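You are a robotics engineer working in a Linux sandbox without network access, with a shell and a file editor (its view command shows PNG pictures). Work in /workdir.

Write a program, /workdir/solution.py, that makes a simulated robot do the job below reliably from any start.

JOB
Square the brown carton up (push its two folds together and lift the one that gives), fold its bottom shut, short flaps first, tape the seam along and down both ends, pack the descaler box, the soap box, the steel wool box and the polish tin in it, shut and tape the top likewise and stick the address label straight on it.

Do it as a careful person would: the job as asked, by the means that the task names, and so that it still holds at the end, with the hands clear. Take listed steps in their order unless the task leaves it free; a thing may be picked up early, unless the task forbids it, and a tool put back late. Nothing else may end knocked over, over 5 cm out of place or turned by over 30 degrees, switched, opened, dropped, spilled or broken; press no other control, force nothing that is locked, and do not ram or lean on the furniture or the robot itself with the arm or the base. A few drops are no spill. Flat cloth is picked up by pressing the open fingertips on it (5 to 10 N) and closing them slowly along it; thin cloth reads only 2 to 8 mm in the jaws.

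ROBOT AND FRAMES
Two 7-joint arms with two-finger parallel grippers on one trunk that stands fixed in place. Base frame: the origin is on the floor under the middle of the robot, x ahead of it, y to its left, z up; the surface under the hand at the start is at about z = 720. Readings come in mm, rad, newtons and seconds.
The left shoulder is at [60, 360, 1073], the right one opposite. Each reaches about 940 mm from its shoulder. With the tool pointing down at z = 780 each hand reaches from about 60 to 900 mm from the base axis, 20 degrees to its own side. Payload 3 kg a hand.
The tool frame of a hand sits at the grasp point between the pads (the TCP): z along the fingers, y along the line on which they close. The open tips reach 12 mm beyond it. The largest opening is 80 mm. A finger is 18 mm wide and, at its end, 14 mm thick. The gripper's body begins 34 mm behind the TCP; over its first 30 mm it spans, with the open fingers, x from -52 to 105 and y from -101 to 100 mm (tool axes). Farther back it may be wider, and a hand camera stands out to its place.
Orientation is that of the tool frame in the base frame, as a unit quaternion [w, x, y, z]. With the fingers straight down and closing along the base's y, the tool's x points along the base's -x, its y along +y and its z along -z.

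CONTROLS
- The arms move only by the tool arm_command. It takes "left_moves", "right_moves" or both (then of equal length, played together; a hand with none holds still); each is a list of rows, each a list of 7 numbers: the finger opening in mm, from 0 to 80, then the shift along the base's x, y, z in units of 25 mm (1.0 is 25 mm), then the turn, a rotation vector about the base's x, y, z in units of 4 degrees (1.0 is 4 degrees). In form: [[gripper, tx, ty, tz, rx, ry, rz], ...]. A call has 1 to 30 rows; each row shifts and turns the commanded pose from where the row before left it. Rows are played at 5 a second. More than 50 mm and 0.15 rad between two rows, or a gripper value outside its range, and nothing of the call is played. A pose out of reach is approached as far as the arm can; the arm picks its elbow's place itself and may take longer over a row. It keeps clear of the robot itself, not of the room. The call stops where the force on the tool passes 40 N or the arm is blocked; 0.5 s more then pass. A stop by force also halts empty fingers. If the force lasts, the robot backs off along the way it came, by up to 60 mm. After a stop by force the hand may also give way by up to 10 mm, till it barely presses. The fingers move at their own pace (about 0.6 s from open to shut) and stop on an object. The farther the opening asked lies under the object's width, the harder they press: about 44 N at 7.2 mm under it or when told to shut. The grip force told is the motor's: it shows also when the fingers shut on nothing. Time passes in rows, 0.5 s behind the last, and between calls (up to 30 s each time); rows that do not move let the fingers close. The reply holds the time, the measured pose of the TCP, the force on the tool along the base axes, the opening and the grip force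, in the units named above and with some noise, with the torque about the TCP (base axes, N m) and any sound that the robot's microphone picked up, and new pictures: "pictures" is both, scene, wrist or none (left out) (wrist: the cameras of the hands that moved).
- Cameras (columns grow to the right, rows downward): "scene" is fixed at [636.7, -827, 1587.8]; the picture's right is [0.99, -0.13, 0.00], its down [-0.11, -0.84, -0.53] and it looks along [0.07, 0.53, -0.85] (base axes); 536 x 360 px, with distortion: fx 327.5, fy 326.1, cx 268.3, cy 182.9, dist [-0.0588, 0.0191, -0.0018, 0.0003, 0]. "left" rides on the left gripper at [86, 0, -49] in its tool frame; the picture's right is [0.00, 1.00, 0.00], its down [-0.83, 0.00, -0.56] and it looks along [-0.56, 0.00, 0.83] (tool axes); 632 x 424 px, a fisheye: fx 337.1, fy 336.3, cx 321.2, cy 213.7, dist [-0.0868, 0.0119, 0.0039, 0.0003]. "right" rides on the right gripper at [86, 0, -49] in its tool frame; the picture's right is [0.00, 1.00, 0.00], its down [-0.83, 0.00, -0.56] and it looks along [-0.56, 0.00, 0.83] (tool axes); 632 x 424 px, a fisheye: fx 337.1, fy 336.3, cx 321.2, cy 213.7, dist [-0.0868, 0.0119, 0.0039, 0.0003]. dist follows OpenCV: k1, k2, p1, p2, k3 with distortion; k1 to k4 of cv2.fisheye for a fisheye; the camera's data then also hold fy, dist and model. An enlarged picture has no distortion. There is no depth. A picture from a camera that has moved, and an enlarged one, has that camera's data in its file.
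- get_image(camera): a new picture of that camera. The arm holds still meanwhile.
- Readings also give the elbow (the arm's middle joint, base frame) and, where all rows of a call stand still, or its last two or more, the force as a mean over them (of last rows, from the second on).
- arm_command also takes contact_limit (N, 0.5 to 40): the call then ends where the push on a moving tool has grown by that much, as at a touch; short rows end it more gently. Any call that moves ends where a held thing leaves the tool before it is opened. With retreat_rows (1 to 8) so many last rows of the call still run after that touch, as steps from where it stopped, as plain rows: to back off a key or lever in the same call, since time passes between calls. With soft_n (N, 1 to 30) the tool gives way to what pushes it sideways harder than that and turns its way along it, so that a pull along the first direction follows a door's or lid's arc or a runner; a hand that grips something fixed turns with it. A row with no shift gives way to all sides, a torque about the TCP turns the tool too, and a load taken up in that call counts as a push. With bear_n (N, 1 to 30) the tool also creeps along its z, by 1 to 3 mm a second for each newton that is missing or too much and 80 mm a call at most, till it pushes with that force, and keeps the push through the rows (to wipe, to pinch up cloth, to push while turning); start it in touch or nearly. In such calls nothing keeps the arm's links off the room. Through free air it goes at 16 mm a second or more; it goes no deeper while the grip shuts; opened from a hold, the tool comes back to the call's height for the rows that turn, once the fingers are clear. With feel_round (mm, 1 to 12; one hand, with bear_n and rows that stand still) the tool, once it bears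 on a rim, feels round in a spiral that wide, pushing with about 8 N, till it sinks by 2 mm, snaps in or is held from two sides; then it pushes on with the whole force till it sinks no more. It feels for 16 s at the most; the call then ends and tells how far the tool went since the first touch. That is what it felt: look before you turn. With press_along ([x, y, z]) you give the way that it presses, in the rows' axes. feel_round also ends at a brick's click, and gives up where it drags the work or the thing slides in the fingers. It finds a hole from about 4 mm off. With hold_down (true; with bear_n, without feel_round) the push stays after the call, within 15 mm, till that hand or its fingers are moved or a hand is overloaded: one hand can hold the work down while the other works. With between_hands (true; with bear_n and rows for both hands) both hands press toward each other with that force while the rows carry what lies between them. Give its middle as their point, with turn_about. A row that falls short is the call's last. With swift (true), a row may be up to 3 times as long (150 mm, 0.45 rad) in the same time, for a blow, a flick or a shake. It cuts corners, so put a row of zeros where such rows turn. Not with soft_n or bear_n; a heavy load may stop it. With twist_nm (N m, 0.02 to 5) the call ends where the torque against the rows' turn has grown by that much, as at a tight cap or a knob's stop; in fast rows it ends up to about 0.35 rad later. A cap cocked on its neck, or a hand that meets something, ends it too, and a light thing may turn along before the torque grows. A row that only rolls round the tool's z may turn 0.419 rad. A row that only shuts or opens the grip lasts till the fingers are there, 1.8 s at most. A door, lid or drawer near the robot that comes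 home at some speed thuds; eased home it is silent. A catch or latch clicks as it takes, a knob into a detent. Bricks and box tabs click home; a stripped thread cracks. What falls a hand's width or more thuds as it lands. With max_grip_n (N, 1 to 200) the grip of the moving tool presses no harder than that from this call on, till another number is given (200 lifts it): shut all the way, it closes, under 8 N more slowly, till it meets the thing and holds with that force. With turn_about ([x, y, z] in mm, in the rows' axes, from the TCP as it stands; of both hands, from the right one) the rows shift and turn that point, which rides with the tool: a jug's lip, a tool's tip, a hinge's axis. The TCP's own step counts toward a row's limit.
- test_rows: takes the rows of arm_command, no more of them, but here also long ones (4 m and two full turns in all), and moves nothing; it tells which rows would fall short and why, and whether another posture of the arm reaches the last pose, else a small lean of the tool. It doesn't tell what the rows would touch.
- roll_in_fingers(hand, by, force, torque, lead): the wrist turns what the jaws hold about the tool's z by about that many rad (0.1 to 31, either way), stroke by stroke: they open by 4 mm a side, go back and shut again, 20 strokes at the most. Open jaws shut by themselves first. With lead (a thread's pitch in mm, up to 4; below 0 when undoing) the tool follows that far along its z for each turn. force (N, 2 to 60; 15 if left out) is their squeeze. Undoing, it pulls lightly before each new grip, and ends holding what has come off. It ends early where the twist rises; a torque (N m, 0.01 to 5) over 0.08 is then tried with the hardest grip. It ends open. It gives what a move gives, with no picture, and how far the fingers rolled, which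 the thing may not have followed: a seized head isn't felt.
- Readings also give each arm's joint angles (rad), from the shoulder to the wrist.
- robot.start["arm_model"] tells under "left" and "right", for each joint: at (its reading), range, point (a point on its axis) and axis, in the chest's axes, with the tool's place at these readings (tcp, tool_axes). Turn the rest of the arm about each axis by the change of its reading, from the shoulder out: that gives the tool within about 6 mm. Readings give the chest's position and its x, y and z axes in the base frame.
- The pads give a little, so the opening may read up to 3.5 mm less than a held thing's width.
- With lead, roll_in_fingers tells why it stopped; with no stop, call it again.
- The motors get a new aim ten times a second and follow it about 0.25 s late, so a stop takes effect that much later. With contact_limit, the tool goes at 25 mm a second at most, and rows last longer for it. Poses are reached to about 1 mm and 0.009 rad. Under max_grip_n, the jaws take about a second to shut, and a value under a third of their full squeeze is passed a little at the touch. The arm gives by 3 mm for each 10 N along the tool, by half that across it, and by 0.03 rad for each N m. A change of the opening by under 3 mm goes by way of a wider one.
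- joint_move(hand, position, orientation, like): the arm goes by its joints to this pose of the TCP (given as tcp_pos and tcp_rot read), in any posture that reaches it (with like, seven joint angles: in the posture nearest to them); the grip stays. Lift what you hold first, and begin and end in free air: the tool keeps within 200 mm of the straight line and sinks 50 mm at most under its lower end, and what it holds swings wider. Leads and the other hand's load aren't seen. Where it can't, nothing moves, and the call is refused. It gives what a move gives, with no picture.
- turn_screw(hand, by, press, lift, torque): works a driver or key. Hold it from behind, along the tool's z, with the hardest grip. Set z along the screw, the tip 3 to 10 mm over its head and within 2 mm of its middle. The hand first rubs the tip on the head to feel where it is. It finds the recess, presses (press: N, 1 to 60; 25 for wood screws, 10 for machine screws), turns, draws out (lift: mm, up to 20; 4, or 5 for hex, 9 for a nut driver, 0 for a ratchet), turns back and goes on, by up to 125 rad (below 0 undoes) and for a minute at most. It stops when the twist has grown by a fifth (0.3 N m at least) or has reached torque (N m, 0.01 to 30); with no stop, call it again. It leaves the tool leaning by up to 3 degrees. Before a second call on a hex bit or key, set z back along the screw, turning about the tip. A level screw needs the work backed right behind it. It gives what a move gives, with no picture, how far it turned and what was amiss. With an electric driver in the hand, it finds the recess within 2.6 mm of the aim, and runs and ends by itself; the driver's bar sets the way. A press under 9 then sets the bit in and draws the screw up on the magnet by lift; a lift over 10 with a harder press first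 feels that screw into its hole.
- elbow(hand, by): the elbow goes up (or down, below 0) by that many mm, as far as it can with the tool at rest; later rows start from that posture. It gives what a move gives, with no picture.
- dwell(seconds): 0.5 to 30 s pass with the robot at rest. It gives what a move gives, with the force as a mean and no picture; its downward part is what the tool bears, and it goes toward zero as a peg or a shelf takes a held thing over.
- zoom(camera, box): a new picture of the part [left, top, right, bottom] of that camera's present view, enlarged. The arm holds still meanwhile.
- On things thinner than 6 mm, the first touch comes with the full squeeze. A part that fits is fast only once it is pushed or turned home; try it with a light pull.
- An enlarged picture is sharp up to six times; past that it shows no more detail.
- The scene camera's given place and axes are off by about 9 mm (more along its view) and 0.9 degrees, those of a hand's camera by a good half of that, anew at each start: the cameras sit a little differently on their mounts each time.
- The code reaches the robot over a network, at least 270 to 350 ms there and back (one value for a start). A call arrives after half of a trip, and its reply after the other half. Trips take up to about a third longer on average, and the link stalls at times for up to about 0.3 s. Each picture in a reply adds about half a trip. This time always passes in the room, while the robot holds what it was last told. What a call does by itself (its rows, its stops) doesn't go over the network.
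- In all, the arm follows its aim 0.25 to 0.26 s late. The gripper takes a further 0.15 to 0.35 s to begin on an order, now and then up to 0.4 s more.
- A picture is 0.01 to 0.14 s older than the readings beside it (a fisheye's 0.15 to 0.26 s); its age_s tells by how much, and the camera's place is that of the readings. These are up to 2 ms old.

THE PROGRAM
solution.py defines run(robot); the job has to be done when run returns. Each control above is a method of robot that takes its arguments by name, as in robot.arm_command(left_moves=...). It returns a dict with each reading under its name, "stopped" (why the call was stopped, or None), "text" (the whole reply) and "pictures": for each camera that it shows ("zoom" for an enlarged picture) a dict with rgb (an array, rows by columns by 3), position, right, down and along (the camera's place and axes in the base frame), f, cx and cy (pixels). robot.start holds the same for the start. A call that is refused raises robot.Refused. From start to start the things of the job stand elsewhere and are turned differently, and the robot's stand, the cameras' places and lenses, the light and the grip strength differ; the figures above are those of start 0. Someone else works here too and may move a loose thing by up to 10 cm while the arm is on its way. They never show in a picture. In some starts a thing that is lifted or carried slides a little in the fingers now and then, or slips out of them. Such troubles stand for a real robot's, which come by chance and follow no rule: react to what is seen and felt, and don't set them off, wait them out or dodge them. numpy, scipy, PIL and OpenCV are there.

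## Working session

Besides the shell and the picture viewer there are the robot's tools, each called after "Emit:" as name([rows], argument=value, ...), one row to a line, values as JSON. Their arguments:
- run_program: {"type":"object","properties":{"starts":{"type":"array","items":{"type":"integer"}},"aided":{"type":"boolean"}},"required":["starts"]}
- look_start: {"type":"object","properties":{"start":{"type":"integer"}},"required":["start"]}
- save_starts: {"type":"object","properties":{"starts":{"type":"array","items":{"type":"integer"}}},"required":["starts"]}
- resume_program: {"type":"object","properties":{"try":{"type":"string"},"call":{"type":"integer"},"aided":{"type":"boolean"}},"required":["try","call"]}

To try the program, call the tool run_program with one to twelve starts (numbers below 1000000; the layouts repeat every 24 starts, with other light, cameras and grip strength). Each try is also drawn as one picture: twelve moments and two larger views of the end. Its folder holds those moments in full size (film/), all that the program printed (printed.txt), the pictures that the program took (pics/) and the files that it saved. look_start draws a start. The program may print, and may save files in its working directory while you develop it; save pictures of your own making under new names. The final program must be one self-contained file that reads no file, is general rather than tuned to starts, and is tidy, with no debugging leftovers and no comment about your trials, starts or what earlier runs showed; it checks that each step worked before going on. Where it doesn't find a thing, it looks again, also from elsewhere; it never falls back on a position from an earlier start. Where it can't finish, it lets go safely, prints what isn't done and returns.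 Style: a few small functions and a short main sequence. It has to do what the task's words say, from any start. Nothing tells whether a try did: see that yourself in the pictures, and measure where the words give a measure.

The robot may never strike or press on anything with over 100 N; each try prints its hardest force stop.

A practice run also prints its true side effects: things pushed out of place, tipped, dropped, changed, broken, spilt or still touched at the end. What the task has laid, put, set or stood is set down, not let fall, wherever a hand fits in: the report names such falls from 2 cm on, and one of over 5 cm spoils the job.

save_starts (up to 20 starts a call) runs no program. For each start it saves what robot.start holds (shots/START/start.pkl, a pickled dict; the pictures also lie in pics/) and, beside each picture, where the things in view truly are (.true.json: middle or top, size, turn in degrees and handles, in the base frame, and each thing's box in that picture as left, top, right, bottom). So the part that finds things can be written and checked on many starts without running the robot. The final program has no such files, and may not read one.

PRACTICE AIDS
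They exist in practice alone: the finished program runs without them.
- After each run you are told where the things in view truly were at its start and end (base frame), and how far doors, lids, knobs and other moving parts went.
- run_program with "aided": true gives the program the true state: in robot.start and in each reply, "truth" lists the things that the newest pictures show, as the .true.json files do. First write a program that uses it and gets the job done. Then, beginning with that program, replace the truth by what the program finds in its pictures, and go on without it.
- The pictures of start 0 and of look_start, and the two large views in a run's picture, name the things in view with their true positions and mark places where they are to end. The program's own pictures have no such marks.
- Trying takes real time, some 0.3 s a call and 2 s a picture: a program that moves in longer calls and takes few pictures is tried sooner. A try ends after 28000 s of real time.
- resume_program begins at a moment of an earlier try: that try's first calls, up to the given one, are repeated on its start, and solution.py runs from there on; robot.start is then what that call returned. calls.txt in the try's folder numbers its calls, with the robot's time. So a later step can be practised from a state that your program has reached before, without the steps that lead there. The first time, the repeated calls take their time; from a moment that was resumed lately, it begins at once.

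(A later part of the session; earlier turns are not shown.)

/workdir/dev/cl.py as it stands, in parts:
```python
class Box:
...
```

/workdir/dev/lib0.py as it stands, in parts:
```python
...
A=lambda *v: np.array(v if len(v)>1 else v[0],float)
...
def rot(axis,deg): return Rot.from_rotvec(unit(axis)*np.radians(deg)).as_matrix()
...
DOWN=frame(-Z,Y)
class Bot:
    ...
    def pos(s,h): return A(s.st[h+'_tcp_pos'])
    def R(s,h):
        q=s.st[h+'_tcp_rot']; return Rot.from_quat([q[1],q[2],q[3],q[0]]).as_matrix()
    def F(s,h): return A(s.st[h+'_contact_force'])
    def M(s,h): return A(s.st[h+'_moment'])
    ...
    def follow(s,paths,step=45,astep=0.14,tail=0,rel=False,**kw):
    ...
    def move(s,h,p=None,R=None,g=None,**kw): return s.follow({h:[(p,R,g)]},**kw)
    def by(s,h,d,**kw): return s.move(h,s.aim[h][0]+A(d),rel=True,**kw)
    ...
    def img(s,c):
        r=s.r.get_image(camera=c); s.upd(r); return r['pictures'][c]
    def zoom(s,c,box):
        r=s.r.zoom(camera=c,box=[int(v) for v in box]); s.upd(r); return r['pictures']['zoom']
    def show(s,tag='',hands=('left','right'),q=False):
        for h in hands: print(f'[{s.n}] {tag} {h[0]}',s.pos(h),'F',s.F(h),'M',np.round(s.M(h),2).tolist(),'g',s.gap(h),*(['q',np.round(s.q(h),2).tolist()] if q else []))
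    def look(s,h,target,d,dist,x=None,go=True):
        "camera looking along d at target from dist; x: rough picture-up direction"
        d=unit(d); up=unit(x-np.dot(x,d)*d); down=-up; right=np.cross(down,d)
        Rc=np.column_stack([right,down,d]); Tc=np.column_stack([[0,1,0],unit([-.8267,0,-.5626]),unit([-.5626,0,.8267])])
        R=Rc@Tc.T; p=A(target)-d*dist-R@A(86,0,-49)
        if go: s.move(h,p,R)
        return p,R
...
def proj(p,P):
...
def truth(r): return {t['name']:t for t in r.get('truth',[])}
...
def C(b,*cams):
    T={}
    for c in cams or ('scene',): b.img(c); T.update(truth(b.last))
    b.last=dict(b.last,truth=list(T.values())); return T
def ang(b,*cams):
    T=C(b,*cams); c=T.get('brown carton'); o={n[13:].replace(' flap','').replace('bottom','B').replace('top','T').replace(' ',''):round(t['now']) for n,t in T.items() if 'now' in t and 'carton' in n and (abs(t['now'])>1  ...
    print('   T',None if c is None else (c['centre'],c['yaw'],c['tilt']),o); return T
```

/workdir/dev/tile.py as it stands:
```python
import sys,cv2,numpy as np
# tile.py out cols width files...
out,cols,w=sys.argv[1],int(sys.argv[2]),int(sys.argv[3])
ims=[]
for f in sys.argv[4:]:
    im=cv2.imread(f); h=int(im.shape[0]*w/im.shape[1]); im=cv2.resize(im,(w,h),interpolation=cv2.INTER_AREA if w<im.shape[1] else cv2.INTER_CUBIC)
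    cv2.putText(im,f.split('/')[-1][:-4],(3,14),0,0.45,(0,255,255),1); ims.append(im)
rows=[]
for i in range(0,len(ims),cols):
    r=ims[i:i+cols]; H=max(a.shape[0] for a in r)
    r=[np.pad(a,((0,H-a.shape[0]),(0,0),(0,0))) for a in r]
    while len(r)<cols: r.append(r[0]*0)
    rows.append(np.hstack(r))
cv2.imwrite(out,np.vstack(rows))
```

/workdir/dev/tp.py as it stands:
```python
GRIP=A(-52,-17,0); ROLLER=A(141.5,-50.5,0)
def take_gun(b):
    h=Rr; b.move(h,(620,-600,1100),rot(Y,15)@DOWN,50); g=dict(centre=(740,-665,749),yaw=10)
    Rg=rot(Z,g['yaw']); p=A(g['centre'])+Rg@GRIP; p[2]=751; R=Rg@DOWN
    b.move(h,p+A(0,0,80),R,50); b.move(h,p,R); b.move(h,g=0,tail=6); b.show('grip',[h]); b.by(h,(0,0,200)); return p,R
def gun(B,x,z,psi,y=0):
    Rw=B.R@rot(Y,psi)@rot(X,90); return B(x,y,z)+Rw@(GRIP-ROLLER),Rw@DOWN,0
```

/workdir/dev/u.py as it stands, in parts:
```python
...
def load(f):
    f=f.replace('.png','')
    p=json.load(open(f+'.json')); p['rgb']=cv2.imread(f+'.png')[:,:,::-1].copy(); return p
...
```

```bash
cd /workdir; for r in 031 032 033 034 036 039; do echo "######## $r"; awk '/^def run/,0' runs/${r}_start21/solution.py; done; cat dev/kin.py dev/u.py dev/k1.py
```

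```text
######## 031
def run(robot):
    b=Bot(robot); h=Rr; b.grip[L]=0; b.grip[h]=0
    z=b.R(h)[:,2]; b.move(h,g=30,tail=2); b.by(h,-60*z)
    b.move(h,(630,-300,1090),frame(-Z,x=-Y),0)
    for s in (1,-1):
        B=boxpose(b,903); short1(b,B,s); B=boxpose(b,903); short2(b,B,s)
    B=boxpose(b,903); longs(b,B)
######## 032
def run(robot):
    b=Bot(robot); h=Rr; b.grip[L]=0; b.grip[h]=0
    B=Box((622,-323.5),2.5,903)
    b.move(h,bear_n=14,press_along=[0,0,-1],hold_down=True,tail=6); b.show('held',[h]); ang(b)
    b.by(L,B.R@A(0,-32,0),step=8,tail=2); b.show('seam'); 
    b.move(L,bear_n=16,press_along=[0,0,-1],hold_down=True,tail=6); b.show('held'); ang(b)
    b.by(h,(0,-10,20)); b.by(h,(0,-120,80)); ang(b)
    take_gun(b)
    p,R,_=gun(B,175,60,85); b.move(h,p+A(-60,-150,0),R); b.move(h,p,R); b.move(h,*gun(B,150,-55,85),tail=3); b.show('far',q=1)
    print([t for n,t in C(b).items() if 'tape' in n])
######## 033
def run(robot):
    b=Bot(robot); h=Rr; b.grip[L]=0
    B=Box((623,-323),2.3,903)
    take_gun(b)
    p,R,_=gun(B,175,60,85); b.move(h,p+A(-60,-150,0),R); b.move(h,p,R); b.move(h,*gun(B,150,-55,85),tail=3); b.show('far',q=1)
    def snap():
        pic=b.img('scene'); u,v=proj(pic,B(90,0,0)); b.zoom('scene',(u-60,v-50,u+60,v+50)); print([t for n,t in truth(b.last).items() if 'tape' in n])
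    snap()
    b.move(h,*gun(B,125,-55,85),contact_limit=5); b.show('touch')
    b.move(h,bear_n=8,press_along=[-1,0,0],tail=6); b.show('bear'); snap(); print(b.last['text'])
    for i in range(3):
        b.by(h,(0,0,17),step=6,tail=3); b.show('up')
    snap()
######## 034
def run(robot):
    b=Bot(robot); h=Rr; b.grip[L]=0
    B=Box((623,-323),2.3,903)
    b.grip[h]=0
    b.move(h,(600,-600,1050)); p,R,_=gun(B,170,50,50); b.move(h,p+A(-60,-180,0),R); b.move(h,p,R); b.follow({h:[gun(B,165,0,65),gun(B,150,-55,85)]},tail=3); b.show('far',q=1)
    def snap():
        pic=b.img('scene'); u,v=proj(pic,B(90,0,0)); b.zoom('scene',(u-60,v-50,u+60,v+50)); print([t for n,t in truth(b.last).items() if 'tape' in n and 'gun' not in n])
    snap()
    b.move(h,*gun(B,125,-55,85),contact_limit=5); b.show('touch')
    b.move(h,bear_n=8,press_along=[-1,0,0],tail=6); b.show('bear'); snap()
    for i in range(3):
        b.by(h,(0,0,17),step=6,tail=3); b.show('up')
    snap()
######## 036
def run(robot):
    b=Bot(robot); h=Rr; b.grip[L]=0; b.grip[h]=0
    B=Box((623,-323),2.3,903)
    def where(tag):
        Rw=b.R(h)@DOWN.T; P=B.R.T@(b.pos(h)-Rw@(GRIP-ROLLER)-B.c); print(tag,b.n,'roller',P,'F',b.F(h),'M',round(b.M(h)[1],2),'FL',b.F(L)); return P
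    def snap(x):
        pic=b.img('scene'); u,v=proj(pic,B(x,0,0)); b.zoom('scene',(u-60,v-50,u+60,v+50))
    P=where('start'); dx=P[0]-135.25
    b.follow({h:[gun(B,121+dx*np.cos(np.radians(a))+14*np.cos(np.radians(a)),3+14*np.sin(np.radians(a)),85-a/6) for a in range(15,91,15)]+[gun(B,108,17,68)]},tail=2); where('corner')
    b.move(h,bear_n=8,press_along=[0,0,-1],hold_down=True,tail=4); P=where('bear'); z=P[1+1]; ang(b)
    b.show('before',[L]); b.by(L,(0,0,22),tail=2); b.show('lift',[L]); b.by(L,B.R@A(0,72,0),step=20); b.by(L,(0,0,-25),contact_limit=4); b.move(L,bear_n=16,press_along=[0,0,-1],hold_down=True,tail=6); where('left'); ang(b)
    for x0,x1 in ((108,0),(0,-115)):
        b.follow({h:[gun(B,x,z,np.interp(x,(-115,108),(35,68))) for x in np.linspace(x0,x1,10)]},bear_n=8,press_along=[0,0,-1]); z=where('top')[2]; snap(x1)
    ang(b)
    b.follow({h:[gun(B,-121-13*np.sin(np.radians(a)),z-14+13*np.cos(np.radians(a)),35-a/9) for a in range(0,91,15)]+[gun(B,-134,z-25,25)]},tail=2); where('corner')
    b.move(h,bear_n=6,press_along=[1,0,0],tail=4); P=where('bear')
    b.move(h,*gun(B,P[0],-55,25),step=8,bear_n=6,press_along=[1,0,0]); P=where('down'); snap(-120)
    for psi in range(30,71,5):
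        r=b.move(h,*gun(B,P[0],-55,psi),astep=.03,tail=2); where(str(psi))
        if 'heard' in r['text'] and 'rip' not in r['text'] or np.linalg.norm(b.F(h))>20: break
    snap(-120); ang(b)
######## 039
def run(robot):
    b=Bot(robot); h=Rr; b.grip[L]=0; b.grip[h]=0
    B=Box((623,-323),2.3,903)
    def where(tag):
        Rw=b.R(h)@DOWN.T; P=B.R.T@(b.pos(h)-Rw@(GRIP-ROLLER)-B.c); print(tag,b.n,P,'Fz %.1f'%(b.F(h)[2]+4.5),'M',np.round(b.M(h),2).tolist()); return P
    def tg():
        t=C(b).get('blue tape gun')
        if t: Rw=b.R(h)@DOWN.T; print('gun',t['yaw'],t['tilt'],Rw.T@(A(t['centre'])-b.pos(h))+GRIP,Rw.T@(A(t['handles'][0])-b.pos(h))+GRIP)
    P=where('start'); tg(); x,y,z=P; b.aim[h]=gun(B,x,z,68,y)[:2]
    def go(dx,dy,dz,psi):
        nonlocal x,y,z
        x+=dx; y+=dy; z+=dz; b.move(h,*gun(B,x,z,psi,y),rel=True,step=7,astep=.04,tail=2); where(str(psi))
    go(-15,-12,0,68)
    for psi in (62,56,50,44,38): go(-12,0,-.3,psi)
    tg()
    for i in range(8): go(-14,0,1,38)
    tg(); pic=b.img('scene'); u,v=proj(pic,B(0,0,0)); b.zoom('scene',(u-70,v-60,u+70,v+60))
import sys,pickle; sys.path.insert(0,'/workdir/dev')
from lib0 import *
_s=pickle.load(open('/workdir/shots/0/start.pkl','rb'))
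def rodr(a,t):
    K=np.array([[0,-a[2],a[1]],[a[2],0,-a[0]],[-a[1],a[0],0]]); return np.eye(3)+np.sin(t)*K+(1-np.cos(t))*K@K
class Arm:
    def __init__(s,h):
        m=_s['arm_model'][h]; s.h=h; s.at=A(m['at']); s.lo,s.hi=A(m['range']).T; s.pt=A(m['point'])+A(0,0,1073); s.ax=[unit(a) for a in m['axis']]
        s.tcp=A(m['tcp'])+A(0,0,1073); s.Rt=A(m['tool_axes']).T
    def fk(s,q):
        R=np.eye(3); t=np.zeros(3); P=[];W=[]
        for i in range(7):
            P.append(R@s.pt[i]+t); W.append(R@s.ax[i]); Ri=rodr(s.ax[i],q[i]-s.at[i])
            t=t+R@(s.pt[i]-Ri@s.pt[i]); R=R@Ri
        return R@s.tcp+t,R@s.Rt,np.array(P),np.array(W)
    def ik(s,p,R,q0=None,it=80):
        q=(s.at if q0 is None else A(q0)).copy(); mid=(s.lo+s.hi)/2; half=(s.hi-s.lo)/2
        for k in range(it):
            x,Rx,P,W=s.fk(q); e=np.r_[(A(p)-x)/300,Rot.from_matrix(R@Rx.T).as_rotvec()]
            if np.abs(e).max()<1e-3 and k>8: break
            J=np.vstack([np.cross(W,x-P).T/300,W.T]); w=np.ones(7)
            for _ in range(2):
                Jw=J*w; Ji=Jw.T@np.linalg.inv(Jw@Jw.T+1e-3*np.eye(6)); g=-0.15*((q-mid)/half)**7*(k<it-15)
                dq=w*(Ji@e+(np.eye(7)-Ji@Jw)@g); w=np.where(((q<=s.lo)&(dq<0))|((q>=s.hi)&(dq>0)),0,w)
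            q=np.clip(q+dq*min(1,0.3/max(np.abs(dq).max(),1e-9)),s.lo,s.hi)
        x,Rx,P,W=s.fk(q)
        return q,np.linalg.norm(A(p)-x)+300*np.linalg.norm(Rot.from_matrix(R@Rx.T).as_rotvec())
    def any(s,p,R,n=8):
        rng=np.random.default_rng(0); best=(None,1e9)
        for i in range(n):
            q0=s.at+(rng.normal(size=7)*A(.4,.3,.6,.3,1.2,.8,1.2) if i else 0); q,e=s.ik(p,R,np.clip(q0,s.lo,s.hi))
            if e<best[1]: best=(q,e)
            if e<2: break
        return best
    def margin(s,q): return np.minimum(q-s.lo,s.hi-q).min()
ARM={h:Arm(h) for h in('left','right')}
from scipy.optimize import least_squares
def _solve(s,p,R,q0,w=0.02,near=0):
    mid=(s.lo+s.hi)/2; half=(s.hi-s.lo)/2; q0=np.clip(q0,s.lo+1e-3,s.hi-1e-3)
    def f(q):
        x,Rx,P,W=s.fk(q); return np.r_[(x-A(p))/300,Rot.from_matrix(Rx@R.T).as_rotvec(),w*((q-mid)/half)**5*0.3,near*(q-q0)]
    def j(q):
        x,Rx,P,W=s.fk(q); return np.vstack([np.cross(W,x-P).T/300,W.T,np.diag(w*1.5*((q-mid)/half)**4/half),near*np.eye(7)])
    r=least_squares(f,q0,j,bounds=(s.lo,s.hi),max_nfev=60); e=r.fun
    return r.x,300*(np.linalg.norm(e[:3])+np.linalg.norm(e[3:6]))
def sols(h,p,R,n=12):
    s=ARM[h]; rng=np.random.default_rng(0); out=[]
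    for i in range(n):
        q0=s.at+(rng.normal(size=7)*A(.5,.3,.8,.3,1.5,.8,1.5) if i else 0); q,e=_solve(s,p,R,q0)
        if e<3 and all(np.abs(q-o).max()>.7 for o in out): out.append(q)
    return out
def track(h,poses,q):
    out=[]
    for p,R in poses:
        q,e=_solve(ARM[h],p,R,q,near=0.004); out.append((q,e))
    return out
def ps(h,p,R,tag=''):
    S=sols(h,p,R); print(tag,h,A(p),'NONE' if not S else '')
    for q in S: print('     ',np.round(q,2).tolist(),'margin %.2f'%ARM[h].margin(q),'elbow',ARM[h].fk(q)[2][3])
import sys,json; sys.path.insert(0,'/workdir/dev')
from lib0 import *
def load(f):
    f=f.replace('.png','')
    p=json.load(open(f+'.json')); p['rgb']=cv2.imread(f+'.png')[:,:,::-1].copy(); return p
def tri(obs):
    M=np.zeros((3,3)); b=np.zeros(3); L=[]
    for p,u,v in obs:
        d=ray(p,u,v); N=np.eye(3)-np.outer(d,d); M+=N; b+=N@A(p['position']); L.append((N,A(p['position'])))
    x=np.linalg.solve(M,b); return x,[round(float(np.linalg.norm(N@(x-o))),1) for N,o in L]
def ortho(p,o,ex,ey,w,h,s=1):
    "picture of the plane through o; columns along ex, rows along ey; w,h mm; s px/mm"
    u,v=np.meshgrid(np.arange(int(w*s))/s-w/2,np.arange(int(h*s))/s-h/2)
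    P=A(o)+u[...,None]*A(ex)+v[...,None]*A(ey); q=proj(p,P).astype(np.float32)
    return cv2.remap(p['rgb'],q[...,0],q[...,1],cv2.INTER_CUBIC)
def save(f,im): cv2.imwrite(f,np.ascontiguousarray(im[:,:,::-1]))
from kin import *
exec(open('/workdir/dev/cl.py').read()); exec(open('/workdir/dev/tp.py').read())
print(ARM['right'].lo,ARM['right'].hi)
def path(h,P,tag):
    for q in sols(h,*P[0]):
        T=track(h,P,q); print(tag,np.round(q,2).tolist(),'->',np.round(T[-1][0],2).tolist(),'maxerr %.1f minmargin %.2f'%(max(e for _,e in T),min(ARM[h].margin(q) for q,_ in T)))
for x0 in (Z,-Z):
  for sg in (1,):
    P=[(A(516,-409+172*t,742+150*t+90*np.sin(np.pi*t)),rot(X,sg*180*t)@frame(X,x=x0)) for t in np.linspace(0,1,19)]
    path('right',P,'flip %s'%x0)
B=Box((623,-323),0,818)
for pit in (45,55,65):
    R=rot(Y,-pit)@DOWN; print(R[:,2]); ps('right',B(-110,-35,12),R,'hold %d'%pit)
    R=rot(Y,-pit)@rot(Z,180)@DOWN; ps('right',B(-110,-35,12),R,'hold camup %d'%pit)
ps('left',*side(B,L,-15,0,78,50)[:2],'left0'); ps('left',*side(B,L,-15,90,110,50)[:2],'left seam')
ps('right',*gun(B,150,-58,85)[:2],'far'); ps('right',*gun(B,-150,-58,25)[:2],'near')
```

View /workdir/start0/pics/000_scene.png

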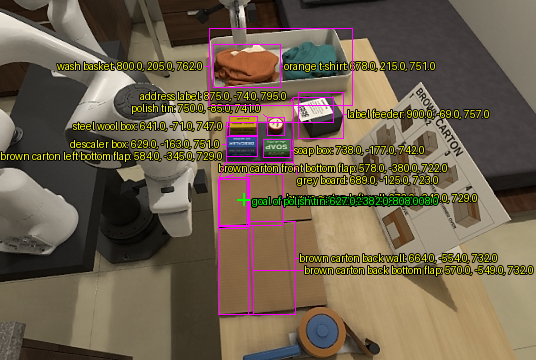

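```bash
cd /workdir; head -30 runs/039_start21/printed.txt; head -40 runs/036_start21/printed.txt; ls runs/039_start21 runs/039_start21/pics | head -40; python3 -c "
import json
for t in json.load(open('shots/21/pics/000_scene.true.json')): print(t)" | cut -c1-330
```

```text
start 0 [103.3   2.7  18.1] Fz 8.0 M [0.06, -0.23, 0.04]
gun 14.0 94 [ 0.7  0.9 -5. ] [-92.9 -17.5   1.1]
  TXT 2 ['heard: rip']
68 2 [88.3 -9.1 18. ] Fz 7.9 M [0.11, -0.21, 0.02]
62 3 [77.8 -9.4 18. ] Fz 8.1 M [0.05, -0.41, -0.01]
  TXT 4 ['heard: rip']
56 4 [66.2 -9.1 17.5] Fz 8.4 M [0.1, -0.59, 0.02]
  TXT 5 ['heard: rip']
50 5 [54.4 -9.7 17.4] Fz 7.7 M [0.1, -0.44, 0.03]
44 6 [44.7 -9.6 17.2] Fz 7.8 M [0.01, -0.82, -0.01]
  TXT 7 ['heard: rip']
38 7 [32.4 -8.8 17. ] Fz 7.5 M [0.02, -0.8, 0.03]
gun 8.0 92 [ 0.6  0.5 -5.7] [-93.  -17.    0.9]
38 9 [16.8 -8.7 16.6] Fz 8.1 M [0.02, -0.64, -0.02]
  TXT 10 ['heard: rip']
38 10 [ 3.2 -9.9 16.9] Fz 7.3 M [-0.02, -0.72, 0.0]
  TXT 11 ['heard: rip']
38 11 [-12.4 -10.6  16.9] Fz 6.3 M [0.03, -0.47, 0.03]
  TXT 12 ['heard: rip']
38 12 [-26.5 -10.3  17.1] Fz 6.0 M [-0.01, -0.3, -0.03]
38 13 [-41.4 -10.1  17.5] Fz 4.5 M [-0.05, -0.13, 0.01]
38 14 [-56.1 -10.1  17.6] Fz 1.3 M [-0.05, 0.14, -0.04]
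38 15 [-70.4  -9.8  17.7] Fz 1.2 M [-0.06, 0.31, 0.0]
38 16 [-84.1  -9.3  18.2] Fz 0.7 M [-0.05, 0.32, -0.01]
gun 8.0 93 [ 0.6  1.  -5.7] [-93.  -17.2   1.1]
start 0 roller [134.4  -1.6  -1.8] F [ 5.7  0.5 -5.1] M -0.88 FL [-0.9  1.  17.5]
corner 1 roller [103.1   1.8  17.7] F [0.3 0.1 5.1] M -0.33 FL [-0.1  0.6 15.9]
bear 2 roller [103.    1.8  17.8] F [-0.2  1.   2.4] M -0.23 FL [-1.4  0.5 16.8]
   T ([623.0, -409.0, 856.0], 2.0, 90) {'frontB': 90, 'backB': 90, 'leftB': 95, 'rightB': 93, 'backwall': 92, 'leftwall': 88, 'rightwall': 88}
[3] before l [ 602.8 -325.2  922.6] F [-1.4  0.5 16.8] M [-0.03, 0.05, 0.01] g 0.1
[4] lift l [ 601.4 -324.5  933.9] F [ 0.4 -0.5  0. ] M [0.01, -0.02, -0.01] g 0.1
  STOP 6 touch
left 7 roller [103.4   2.3  18. ] F [-0.1  0.7  3.3] M -0.25 FL [-1.3 -1.  16.4]
   T ([623.0, -409.0, 856.0], 2.0, 90) {'backB': 90, 'backwall': 92, 'leftB': 93, 'frontB': 90, 'rightB': 93, 'leftwall': 88, 'rightwall': 88}
  TXT 9 ['heard: rip']
top 9 roller [-2.6 -0.7 18.2] F [ 0.1  0.5 -3.8] M 0.23 FL [-1.8  0.4 16.4]
  TXT 12 ['heard: snap, rip, snap, rip']
top 12 roller [-114.8    0.6   18.2] F [-0.3  0.2 -4.5] M 0.29 FL [-0.7  0.8 17.2]
   T ([623.0, -409.0, 856.0], 2.0, 90) {'backB': 90, 'backwall': 92, 'leftB': 93, 'frontB': 90, 'rightB': 93, 'leftwall': 88, 'rightwall': 88}
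  TXT 16 ['heard: rip']
corner 16 roller [-133.4    0.6   -7. ] F [-0.3  0.1 -5.1] M 0.37 FL [ 3.1  0.2 17. ]
bear 17 roller [-133.   -0.  -10.] F [-5.2 -0.3 -3.5] M 0.75 FL [ 3.5 -0.7 15.4]
down 18 roller [-132.5    1.9  -55. ] F [-5.4  0.  -3.4] M 0.94 FL [ 2.9 -0.7 15.5]
30 21 roller [-132.5   -0.3  -55.2] F [-7.3 -0.6 -4.1] M 1.09 FL [ 3.  -0.2 16.6]
35 22 roller [-132.    -0.3  -55.4] F [-4.  -0.5 -4.8] M 0.91 FL [ 2.  -0.1 15.3]
40 23 roller [-131.9   -0.5  -54.2] F [-4.2 -0.6 -4. ] M 0.99 FL [ 2.8  0.3 16.7]
45 24 roller [-131.6   -0.1  -54.6] F [-3.4 -0.3 -4.5] M 0.81 FL [ 2.8  0.3 16.8]
  TXT 25 ['heard: snap']
50 25 roller [-133.3   -0.4  -55.1] F [-4.5  0.6 -3.9] M 0.9 FL [ 3.2  0.  16.3]
   T ([629.0, -407.0, 856.0], 3.0, 90) {'backB': 90, 'backwall': 92, 'leftB': 93, 'frontB': 90, 'rightB': 93, 'leftwall': 88, 'rightwall': 88}
runs/039_start21:
calls.txt
film
film.png
pics
printed.txt
solution.py

runs/039_start21/pics:
197_scene.json
197_scene.png
204_scene.json
204_scene.png
213_scene.json
213_scene.png
214_scene.json
214_scene.png
215_zoom.json
215_zoom.png
time_s
things
```

```bash
cd /workdir; cat > dev/e1.py <<'EOF'
def inhand(b):
    h=Rr; t=C(b,'scene',h).get('blue tape gun')
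    if t:
        Rw=b.R(h)@DOWN.T; c=Rw.T@(A(t['centre'])-b.pos(h))+GRIP; k=Rw.T@(A(t['handles'][0])-b.pos(h))+GRIP; d=np.degrees(np.arcsin((k[2]-c[2])/93)); print(b.n,'gun',c,k,'droop %.1f'%d); return d
    print(b.n,'no gun truth'); return 4.0
def run(robot):
    b=Bot(robot); h=Rr; b.grip[L]=0
    B=Box((623,-323),2.3,903)
    Rg=rot(Z,10); p0=A(740,-665,751)+Rg@GRIP; R0=Rg@DOWN
    b.move(h,p0+A(0,0,80),R0,50); b.move(h,p0,R0); b.move(h,g=0,tail=6); b.show('grip',[h]); inhand(b)
    b.by(h,(0,0,200)); inhand(b)
    b.move(h,(600,-600,1050)); p,R,_=gun(B,170,50,50); b.move(h,p+A(-60,-180,0),R); d=inhand(b)
    def G(x,z,psi):
        Rw=B.R@rot(Y,psi)@rot(X,90); return B(x,0,z)+Rw@(GRIP-ROLLER+A(0,0,2)),Rw@rot(Y,-d)@DOWN,0
    def where(tag):
        Rw=b.R(h)@DOWN.T@rot(Y,d); P=B.R.T@(b.pos(h)-Rw@(GRIP-ROLLER+A(0,0,2))-B.c); print(tag,b.n,'roller',P,'F',b.F(h),'M',round(b.M(h)[1],2),'FL',b.F(L)); return P
    def snap(x):
        pic=b.img('scene'); u,v=proj(pic,B(x,0,0)); b.zoom('scene',(u-70,v-55,u+70,v+55))
    b.follow({h:[G(170,50,50),G(165,0,65),G(150,-55,85)]},tail=2); where('far')
    b.move(h,*G(125,-55,85),contact_limit=4); x=where('touch')[0]
    b.move(h,bear_n=5,press_along=[-1,0,0],hold_down=True,tail=3); x=where('bear')[0]
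    b.move(h,*G(x,-2,85),step=6,bear_n=5,press_along=[-1,0,0],hold_down=True); x=where('up')[0]; dx=x-135.25
    b.follow({h:[G(121+(dx+14)*np.cos(np.radians(a)),3+14*np.sin(np.radians(a)),85-a/6) for a in range(15,91,15)]+[G(108,17,68)]},tail=2); where('corner')
    b.move(h,bear_n=8,press_along=[0,0,-1],hold_down=True,tail=4); z=where('bear')[2]
    b.by(L,(0,0,22),tail=2); b.by(L,B.R@A(0,72,0),step=20); b.by(L,(0,0,-25),contact_limit=4); b.move(L,bear_n=16,press_along=[0,0,-1],hold_down=True,tail=6); where('left')
    b.follow({h:[G(x,z,np.interp(x,(-115,108),(35,68))) for x in np.linspace(100,-115,28)]},bear_n=8,press_along=[0,0,-1],hold_down=True); z=where('top')[2]; snap(0)
    b.follow({h:[G(-121-13*np.sin(np.radians(a)),z-14+13*np.cos(np.radians(a)),35-a/9) for a in range(0,91,15)]+[G(-134,z-25,25)]},tail=2); P=where('corner')
    b.move(h,bear_n=5,press_along=[1,0,0],hold_down=True,tail=3); P=where('bear')
    b.move(h,*G(P[0],-55,25),step=6,bear_n=5,press_along=[1,0,0],hold_down=True); P=where('down')
    r=b.follow({h:[G(P[0],-55,psi) for psi in range(28,58,3)]},tail=2); where('cut')
    b.move(h,*G(P[0]-40,-50,55)); snap(-60); inhand(b)
    b.move(h,*G(-180,60,50)); p,R,_=G(-100,80,50); b.move(h,p+A(0,-150,0),R); 
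    b.move(h,p0+A(0,0,150),R0@DOWN.T@rot(Y,-d)@DOWN); inhand(b); b.by(h,(0,0,-130)); b.by(h,(0,0,-25),contact_limit=4); b.show('down',[h])
    b.move(h,g=50,tail=3); b.by(h,(0,0,150)); print(C(b).get('blue tape gun')); ang(b)
    b.by(L,(0,0,30)); b.by(L,(0,150,100)); snap(0); ang(b)
    b.look(h,B(0,0,-20),A(0.6,0.1,-1),330,x=X); b.img(h); print([t for n,t in truth(b.last).items() if 'tape' in n])
EOF
cat dev/lib0.py dev/cl.py dev/tp.py dev/e1.py > solution.py
```

```text
(no output)
```

Emit:
resume_program(try="032_start21", call=124, aided=true)

```text
start 21: the program ran to its end; ended at 330 s after 52 calls; force stops 0; side effects: none; picture: runs/040_start21/film.png
truly, at the start (base frame, mm): brown carton middle [710.0, -250.0, 722.0], turned -90.0 degrees; descaler box middle [735.0, 70.0, 751.0], turned 0.0 degrees; brown carton inside top [665.0, -250.0, 808.0], turned -90.0 degrees; soap box middle [625.0, 70.0, 742.0], turned 0.0 degrees; steel wool box middle [735.0, -22.0, 747.0], turned 0.0 degrees; polish tin middle [625.0, -22.0, 741.0], turned -90.0 degrees; address label middle [884.0, 25.0, 795.0], turned -90.0 degrees; brown carton back bottom flap middle [616.0, -420.0, 732.0], turned to 0.0 degrees (shut 90.0, open 0.0); brown carton back wall middle [710.0, -420.0, 732.0], turned to 178.0 degrees (shut 90.0, open 0.0); grey board middle [680.0, 25.0, 723.0], turned -90.0 degrees; brown carton front bottom flap middle [616.0, -250.0, 722.0], turned to 0.0 degrees (shut 90.0, open 0.0); brown carton left bottom flap middle [620.0, -215.0, 729.0], turned to 0.0 degrees (shut 90.0, open 0.0); brown carton left wall middle [710.0, -215.0, 729.0], turned to 2.0 degrees (shut 90.0, open 0.0); brown carton back top flap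 middle [804.0, -420.0, 732.0], turned to 0.0 degrees (shut 90.0, open 0.0); orange t-shirt middle [678.0, 315.0, 751.0]; brown carton front top flap middle [804.0, -250.0, 722.0], turned to 0.0 degrees (shut 90.0, open 0.0)
truly, at the end (base frame, mm): brown carton middle [629.0, -407.0, 856.0], turned 4.0 degrees; descaler box middle [735.0, 70.0, 751.0], turned 0.0 degrees; brown carton inside top [623.0, -321.0, 901.0], turned 4.0 degrees; soap box middle [625.0, 70.0, 742.0], turned 0.0 degrees; steel wool box middle [735.0, -22.0, 747.0], turned 0.0 degrees; polish tin middle [625.0, -22.0, 741.0], turned -90.0 degrees; address label middle [884.0, 25.0, 795.0], turned -90.0 degrees; brown carton left bottom flap middle [548.0, -327.0, 901.0], turned to 93.3 degrees (shut 90.0, open 0.0); brown carton left wall middle [505.0, -328.0, 856.0], turned to 87.8 degrees (shut 90.0, open 0.0); brown carton back bottom flap middle [627.0, -277.0, 907.0], turned to 90.3 degrees (shut 90.0, open 0.0); brown carton back wall middle [624.0, -234.0, 856.0], turned to 92.2 degrees (shut 90.0, open 0.0); brown carton front bottom flap middle [626.0, -364.0, 907.0], turned to 90.2 degrees (shut 90.0, open 0.0); brown carton right bottom flap middle [705.0, -314.0, 901.0], turned to 92.6 degrees (shut 90.0, open 0.0); brown carton left top flap middle [505.0, -328.0, 767.0], turned to 0.0 degrees (shut 90.0, open 0.0); brown carton back top flap middle [624.0, -234.0, 763.0], turned to 0.6 degrees (shut 90.0, open 0.0); brown carton right wall middle [748.0, -313.0, 856.0], turned to 87.8 degrees (shut 90.0, open 0.0)
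truly, parts that move: brown carton back bottom flap turns from 90 (shut) to 0 (open) degrees: 0 at the start, 0 to 90.3 on the way, 90.3 at the end; brown carton back wall turns from 90 (shut) to 0 (open) degrees: 178 at the start, 92.2 to 178 on the way, 92.2 at the end; brown carton front bottom flap turns from 90 (shut) to 0 (open) degrees: 0 at the start, 0 to 90.4 on the way, 90.2 at the end; brown carton left bottom flap turns from 90 (shut) to 0 (open) degrees: 0 at the start, 0 to 95.1 on the way, 93.3 at the end; brown carton left wall turns from 90 (shut) to 0 (open) degrees: 2 at the start, 2 to 87.8 on the way, 87.8 at the end; brown carton back top flap turns from 90 (shut) to 0 (open) degrees: 0 at the start, 0 to 0.6 on the way, 0.6 at the end; brown carton front top flap turns from 90 (shut) to 0 (open) degrees: 0 at the start, 0 to 1.5 on the way, 0.5 at the end; brown carton right bottom flap turns from 90 (shut) to 0 (open) degrees: 92.6 at the start, 92.6 to 92.6 on the way, 92.6 at the end
[3] grip r [ 691.1 -693.2  752.6] F [-0.7  0.   2.8] M [0.1, 0.13, -0.02] g 21.8
5 gun [ 1.7  0.2 -3.6] [-91.7 -16.9  -3.6] droop 0.0
8 gun [ 2.4 -0.4 -1.2] [-91.9 -17.3  -3.3] droop -1.3
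12 gun [ 2.3 -0.5 -3.8] [-90.8 -17.7  -3.1] droop 0.5
far 13 roller [149.5   0.4 -57.6] F [-0.7 -0.6 -4.8] M 0.15 FL [-0.8  0.1 16.6]
  STOP 14 touch
touch 14 roller [134.8  -1.  -54.3] F [ 2.   0.9 -3.7] M -0.32 FL [-1.7  0.2 17.3]
bear 15 roller [134.5  -1.  -54.6] F [ 3.6 -0.2 -4. ] M -0.61 FL [-1.2 -0.2 16.3]
  TXT 16 ['heard: rip, rip']
up 16 roller [134.4   0.   -2.5] F [ 4.7 -0.6 -5. ] M -0.83 FL [-1.3 -0.1 16. ]
  TXT 17 ['heard: rip']
corner 17 roller [100.5  -0.4  18.7] F [ 0.8 -0.4  3.5] M -0.1 FL [-0.1 -0.1 15.9]
bear 18 roller [100.5  -0.4  18.8] F [0.8 0.2 3.7] M -0.1 FL [ 0.   0.6 15.7]
  STOP 21 touch
left 22 roller [100.6   0.1  18.7] F [0.2 0.4 3.6] M -0.02 FL [-1.5 -0.4 16.3]
  TXT 23 ['heard: rip, rip, snap']
top 23 roller [-115.9   -1.3   18.4] F [ 0.3 -0.4 -2.2] M 0.02 FL [-1.6  0.2 15.9]
  TXT 26 ['heard: rip']
corner 26 roller [-136.3    0.9  -11.5] F [-1.   0.7 -3.7] M 0.48 FL [ 0.3  0.3 16. ]
bear 27 roller [-135.9    0.9  -12.6] F [-3.4 -0.1 -4.5] M 0.74 FL [ 1.2 -0.1 16.4]
  TXT 28 ['heard: rip']
down 28 roller [-135.4    1.   -55.8] F [-6.3 -0.1 -4.1] M 0.87 FL [ 0.7  0.  15.5]
  TXT 29 ['heard: snap']
cut 29 roller [-137.7   -1.2  -53.3] F [-10.4  -1.2  -0.5] M 1.05 FL [ 2.8 -0.8 16.2]
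34 gun [ 2.1 -0.7 -3. ] [-91.2 -17.4  -4. ] droop -0.6
39 gun [ 2.5  0.1 -4.1] [-91.9 -16.9  -5. ] droop -0.5
  STOP 41 touch
[41] down r [ 689.7 -688.3  752.4] F [-0.3  0.  -4.7] M [-0.05, 0.31, 0.01] g 21.8
{'name': 'blue tape gun', 'centre': [741.0, -662.0, 749.0], 'size': [307.0, 125.0, 58.0], 'yaw': 10.0, 'tilt': 0, 'foot_top_z': [720.0, 778.0], 'handles': [[651.0, -695.0, 749.0]]}
   T ([629.0, -408.0, 856.0], 4.0, 90) {'backB': 90, 'backwall': 92, 'leftB': 93, 'frontB': 90, 'rightB': 93, 'leftwall': 88, 'rightwall': 88}
   T ([629.0, -407.0, 856.0], 4.0, 90) {'backB': 90, 'backwall': 92, 'leftB': 93, 'rightB': 93, 'frontB': 90, 'leftwall': 88, 'rightwall': 88}
[]
```

```bash
cd /workdir; ls runs/040_start21/pics; python3 dev/tile.py view/a.png 2 700 runs/040_start21/pics/*zoom.png $(ls runs/040_start21/pics/*right.png | tail -1); sed -n '140,150p' runs/040_start21/calls.txt | cut -c1-250
```

```text
162_right.json
162_right.png
166_scene.json
166_scene.png
167_right.json
167_right.png
169_scene.json
169_scene.png
170_right.json
170_right.png
173_scene.json
173_scene.png
174_right.json
174_right.png
187_scene.json
187_scene.png
188_zoom.json
188_zoom.png
194_scene.json
194_scene.png
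195_zoom.json
195_zoom.png
196_scene.json
196_scene.png
197_right.json
197_right.png
201_scene.json
201_scene.png
202_right.json
202_right.png
207_scene.json
207_scene.png
208_scene.json
208_scene.png
211_scene.json
211_scene.png
212_zoom.json
212_zoom.png
213_scene.json
213_scene.png
215_right.json
215_right.png
140 272.8 s arm_command
141 275.4 s arm_command
142 277.2 s arm_command
143 278.6 s arm_command
144 280.3 s arm_command
145 281.8 s arm_command
146 284.1 s arm_command
147 290.5 s arm_command
148 290.8 s get_image
149 291.3 s zoom
150 294.2 s arm_command
```

View /workdir/view/a.png

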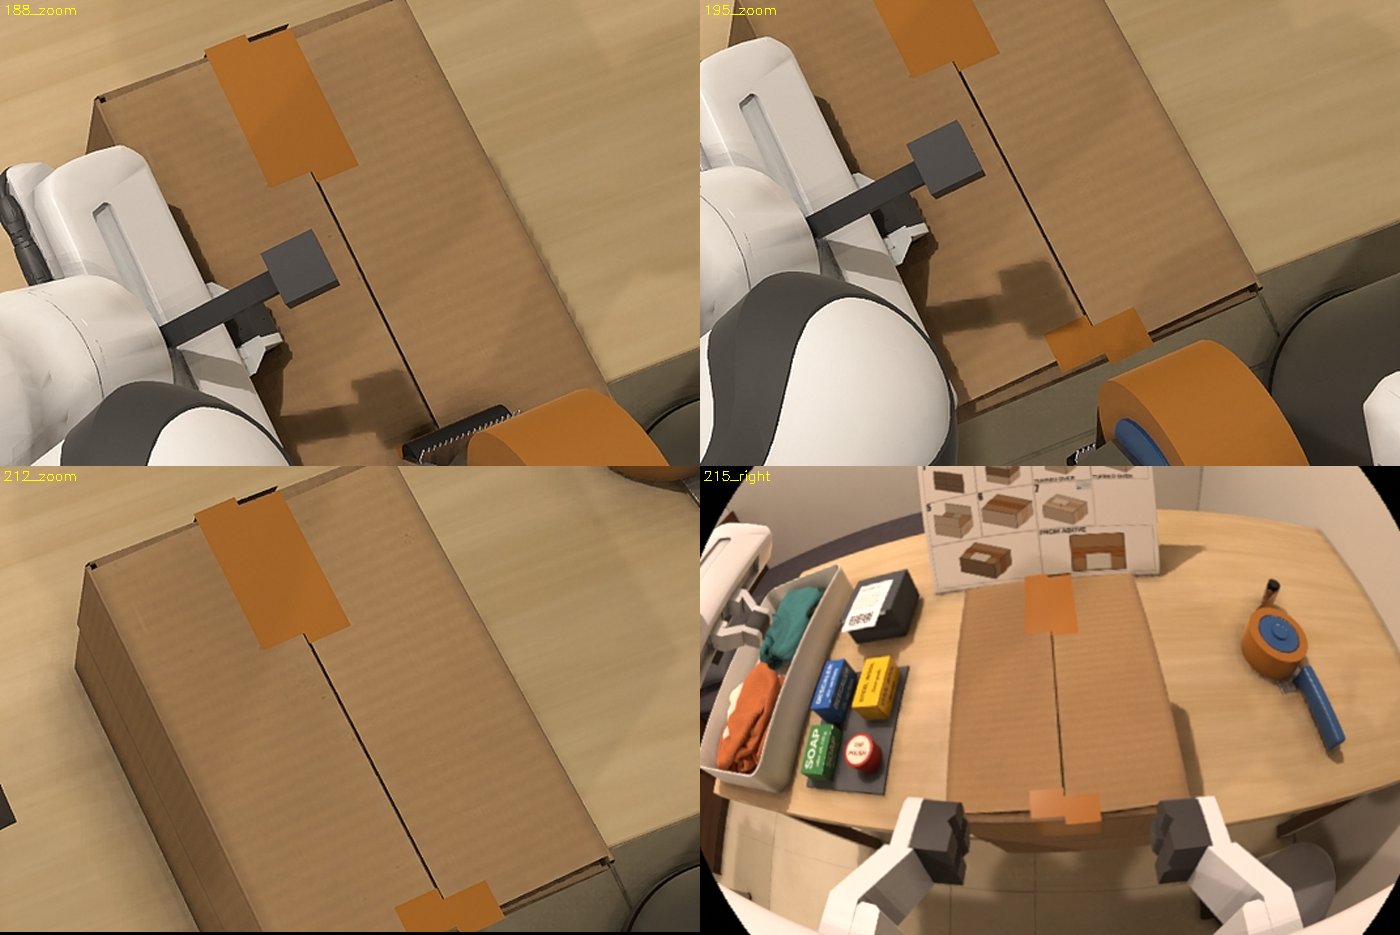

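```bash
cd /workdir
cat > dev/e1.py <<'EOF'
def run(robot):
    b=Bot(robot); h=Rr; b.grip[L]=0; b.grip[h]=0; d=0
    B=Box((623,-323),2.3,903)
    Rg=rot(Z,10); p0=A(740,-665,751)+Rg@GRIP; R0=Rg@DOWN
    def G(x,z,psi):
        Rw=B.R@rot(Y,psi)@rot(X,90); return B(x,0,z)+Rw@(GRIP-ROLLER+A(0,0,2)),Rw@rot(Y,-d)@DOWN,0
    def where(tag):
        Rw=b.R(h)@DOWN.T@rot(Y,d); P=B.R.T@(b.pos(h)-Rw@(GRIP-ROLLER+A(0,0,2))-B.c); print(tag,b.n,'roller',P,'F',b.F(h),'M',round(b.M(h)[1],2),'FL',b.F(L)); return P
    def snap(x):
        pic=b.img('scene'); u,v=proj(pic,B(x,0,0)); b.zoom('scene',(u-70,v-55,u+70,v+55))
    z=where('start')[2]
    b.by(h,B.R@A(-210,0,0),step=8,bear_n=8,press_along=[0,0,-1],hold_down=True); x,_,z=where('top'); snap(0)
    b.follow({h:[G(x,z,psi) for psi in range(64,39,-4)]},tail=1); where('turned')
    b.move(h,bear_n=6,press_along=[0,0,-1],hold_down=True,tail=3); z=where('bear')[2]
    b.follow({h:[G(-121-13*np.sin(np.radians(a)),z-14+13*np.cos(np.radians(a)),40-a/6) for a in range(0,91,15)]+[G(-134,z-25,25)]},tail=2); P=where('corner')
    b.move(h,bear_n=5,press_along=[1,0,0],hold_down=True,tail=3); P=where('bear')
    b.by(h,(0,0,-58-P[2]),step=6,bear_n=5,press_along=[1,0,0],hold_down=True); P=where('down')
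    r=b.follow({h:[G(P[0],-58,psi) for psi in range(28,53,3)]},tail=2); where('cut')
    b.move(h,*G(P[0]-40,-50,55))
    b.move(h,*G(-180,60,50)); p,R,_=G(-100,80,50); b.move(h,p+A(0,-150,0),R); 
    b.move(h,p0+A(0,0,150),R0@DOWN.T@rot(Y,-d)@DOWN); b.by(h,(0,0,-130)); b.by(h,(0,0,-25),contact_limit=4); b.show('down',[h])
    b.move(h,g=50,tail=3); b.by(h,(0,0,150)); ang(b)
    b.by(L,(0,0,30)); b.by(L,(0,150,100)); snap(0); ang(b)
    b.move(h,(500,-500,1050)); b.look(h,B(-120,0,-20),A(0.7,0,-1),260,x=X); b.img(h)
    b.move(h,(650,-400,1100)); p,R=b.look(h,B(120,0,-20),A(-0.45,0,-1),260,x=X); b.img(h); b.show('look',[h],1)
EOF
cat dev/lib0.py dev/cl.py dev/tp.py dev/e1.py > solution.py
```

```text
(no output)
```

Emit:
resume_program(try="040_start21", call=146, aided=true)

```text
start 21: the program ran to its end; ended at 340 s after 29 calls; force stops 0; side effects: none; picture: runs/041_start21/film.png
truly, at the start (base frame, mm): brown carton middle [710.0, -250.0, 722.0], turned -90.0 degrees; descaler box middle [735.0, 70.0, 751.0], turned 0.0 degrees; brown carton inside top [665.0, -250.0, 808.0], turned -90.0 degrees; soap box middle [625.0, 70.0, 742.0], turned 0.0 degrees; steel wool box middle [735.0, -22.0, 747.0], turned 0.0 degrees; polish tin middle [625.0, -22.0, 741.0], turned -90.0 degrees; address label middle [884.0, 25.0, 795.0], turned -90.0 degrees; brown carton back bottom flap middle [616.0, -420.0, 732.0], turned to 0.0 degrees (shut 90.0, open 0.0); brown carton back wall middle [710.0, -420.0, 732.0], turned to 178.0 degrees (shut 90.0, open 0.0); grey board middle [680.0, 25.0, 723.0], turned -90.0 degrees; brown carton front bottom flap middle [616.0, -250.0, 722.0], turned to 0.0 degrees (shut 90.0, open 0.0);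 brown carton left bottom flap middle [620.0, -215.0, 729.0], turned to 0.0 degrees (shut 90.0, open 0.0); brown carton left wall middle [710.0, -215.0, 729.0], turned to 2.0 degrees (shut 90.0, open 0.0); brown carton back top flap middle [804.0, -420.0, 732.0], turned to 0.0 degrees (shut 90.0, open 0.0); orange t-shirt middle [678.0, 315.0, 751.0]; brown carton front top flap middle [804.0, -250.0, 722.0], turned to 0.0 degrees (shut 90.0, open 0.0)
truly, at the end (base frame, mm): brown carton middle [625.0, -408.0, 856.0], turned 3.0 degrees; descaler box middle [735.0, 70.0, 751.0], turned 0.0 degrees; brown carton inside top [621.0, -322.0, 901.0], turned 3.0 degrees; soap box middle [625.0, 70.0, 742.0], turned 0.0 degrees; steel wool box middle [735.0, -22.0, 747.0], turned 0.0 degrees; polish tin middle [625.0, -22.0, 741.0], turned -90.0 degrees; address label middle [884.0, 25.0, 795.0], turned -90.0 degrees; brown carton right bottom flap middle [703.0, -316.0, 901.0], turned to 92.6 degrees (shut 90.0, open 0.0); brown carton right wall middle [746.0, -316.0, 856.0], turned to 87.8 degrees (shut 90.0, open 0.0); brown carton back bottom flap middle [626.0, -278.0, 907.0], turned to 90.3 degrees (shut 90.0, open 0.0); brown carton front bottom flap middle [623.0, -365.0, 907.0], turned to 90.3 degrees (shut 90.0, open 0.0); brown carton back wall middle [624.0, -235.0, 856.0], turned to 92.2 degrees (shut 90.0, open 0.0); brown carton left bottom flap middle [546.0, -327.0, 901.0], turned to 93.3 degrees (shut 90.0, open 0.0); brown carton right top flap middle [746.0, -316.0, 767.0], turned to -0.0 degrees (shut 90.0, open 0.0); brown carton left wall middle [503.0, -327.0, 856.0], turned to 87.8 degrees (shut 90.0, open 0.0); brown carton back top flap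 middle [624.0, -235.0, 763.0], turned to 1.0 degrees (shut 90.0, open 0.0)
truly, parts that move: brown carton back bottom flap turns from 90 (shut) to 0 (open) degrees: 0 at the start, 0 to 90.3 on the way, 90.3 at the end; brown carton back wall turns from 90 (shut) to 0 (open) degrees: 178 at the start, 92.2 to 178 on the way, 92.2 at the end; brown carton front bottom flap turns from 90 (shut) to 0 (open) degrees: 0 at the start, 0 to 90.4 on the way, 90.3 at the end; brown carton left bottom flap turns from 90 (shut) to 0 (open) degrees: 0 at the start, 0 to 95.1 on the way, 93.3 at the end; brown carton left wall turns from 90 (shut) to 0 (open) degrees: 2 at the start, 2 to 87.8 on the way, 87.8 at the end; brown carton back top flap turns from 90 (shut) to 0 (open) degrees: 0 at the start, 0 to 1 on the way, 1 at the end; brown carton front top flap turns from 90 (shut) to 0 (open) degrees: 0 at the start, 0 to 1.5 on the way, 0.8 at the end; brown carton right bottom flap turns from 90 (shut) to 0 (open) degrees: 92.6 at the start, 92.6 to 92.6 on the way, 92.6 at the end
start 0 roller [100.7  -1.8  18.8] F [1.3 0.7 3.6] M -0.14 FL [-0.1  1.2 17.1]
  TXT 1 ['heard: rip, rip, rip, rip, rip']
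top 1 roller [-109.    -1.4   18.7] F [0.3 0.6 3.6] M -0.23 FL [-1.   1.  17.6]
turned 4 roller [-110.9   -0.3   18.4] F [-0.6 -0.6 -2.2] M 0.02 FL [-1.2  0.4 15.5]
bear 5 roller [-109.8   -0.1   18. ] F [-0.6  0.  -0.6] M -0.17 FL [ 0.2 -0.5 17. ]
  TXT 6 ['heard: rip']
corner 6 roller [-138.     0.1  -11.7] F [-2.  -0.4 -5. ] M 0.65 FL [-0.9 -0.1 15.9]
bear 7 roller [-137.9   -0.1  -12. ] F [-3.  -0.6 -3.8] M 0.71 FL [-0.7  0.3 16.2]
  TXT 8 ['heard: rip']
down 8 roller [-137.7   -0.4  -59.7] F [-3.9 -0.2 -4.4] M 0.8 FL [-0.9  0.6 16.2]
  TXT 9 ['heard: snap']
cut 9 roller [-137.3    0.3  -55.5] F [-5.3 -0.9 -2.4] M 0.61 FL [ 1.2 -0.4 15.3]
  STOP 15 touch
[15] down r [ 687.2 -688.6  752.5] F [-0.1  0.  -2.2] M [-0.16, 0.26, -0.02] g 21.9
   T ([625.0, -409.0, 856.0], 3.0, 90) {'backB': 90, 'backwall': 92, 'leftB': 93, 'frontB': 90, 'rightB': 93, 'leftwall': 88, 'rightwall': 88}
   T ([625.0, -408.0, 856.0], 3.0, 90) {'backB': 90, 'backwall': 92, 'leftB': 93, 'rightB': 93, 'frontB': 90, 'leftwall': 88, 'rightwall': 88}
  TXT 25 ["right hand out of reach, approached as far as the arm can: row 17 (row 17: the arm would meet the robot's body; short by 7.0 mm and 0.087 rad)"]
  SHORT 25 right 57 44 [-0.68, -1.23, 1.61, 3.03, 2.11, 0.18, -3.29]
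[29] look r [ 775.8 -316.1 1054.1] F [-0.1  1.4  0.9] M [0.0, 0.01, 0.02] g 49.7 q [-2.16, -1.1, 1.63, 1.47, 1.18, 1.41, -3.61]
```

```bash
cd /workdir; python3 dev/tile.py view/a.png 2 700 runs/041_start21/pics/*zoom.png $(ls runs/041_start21/pics/*right.png | tail -2)
```

```text
(no output)
```

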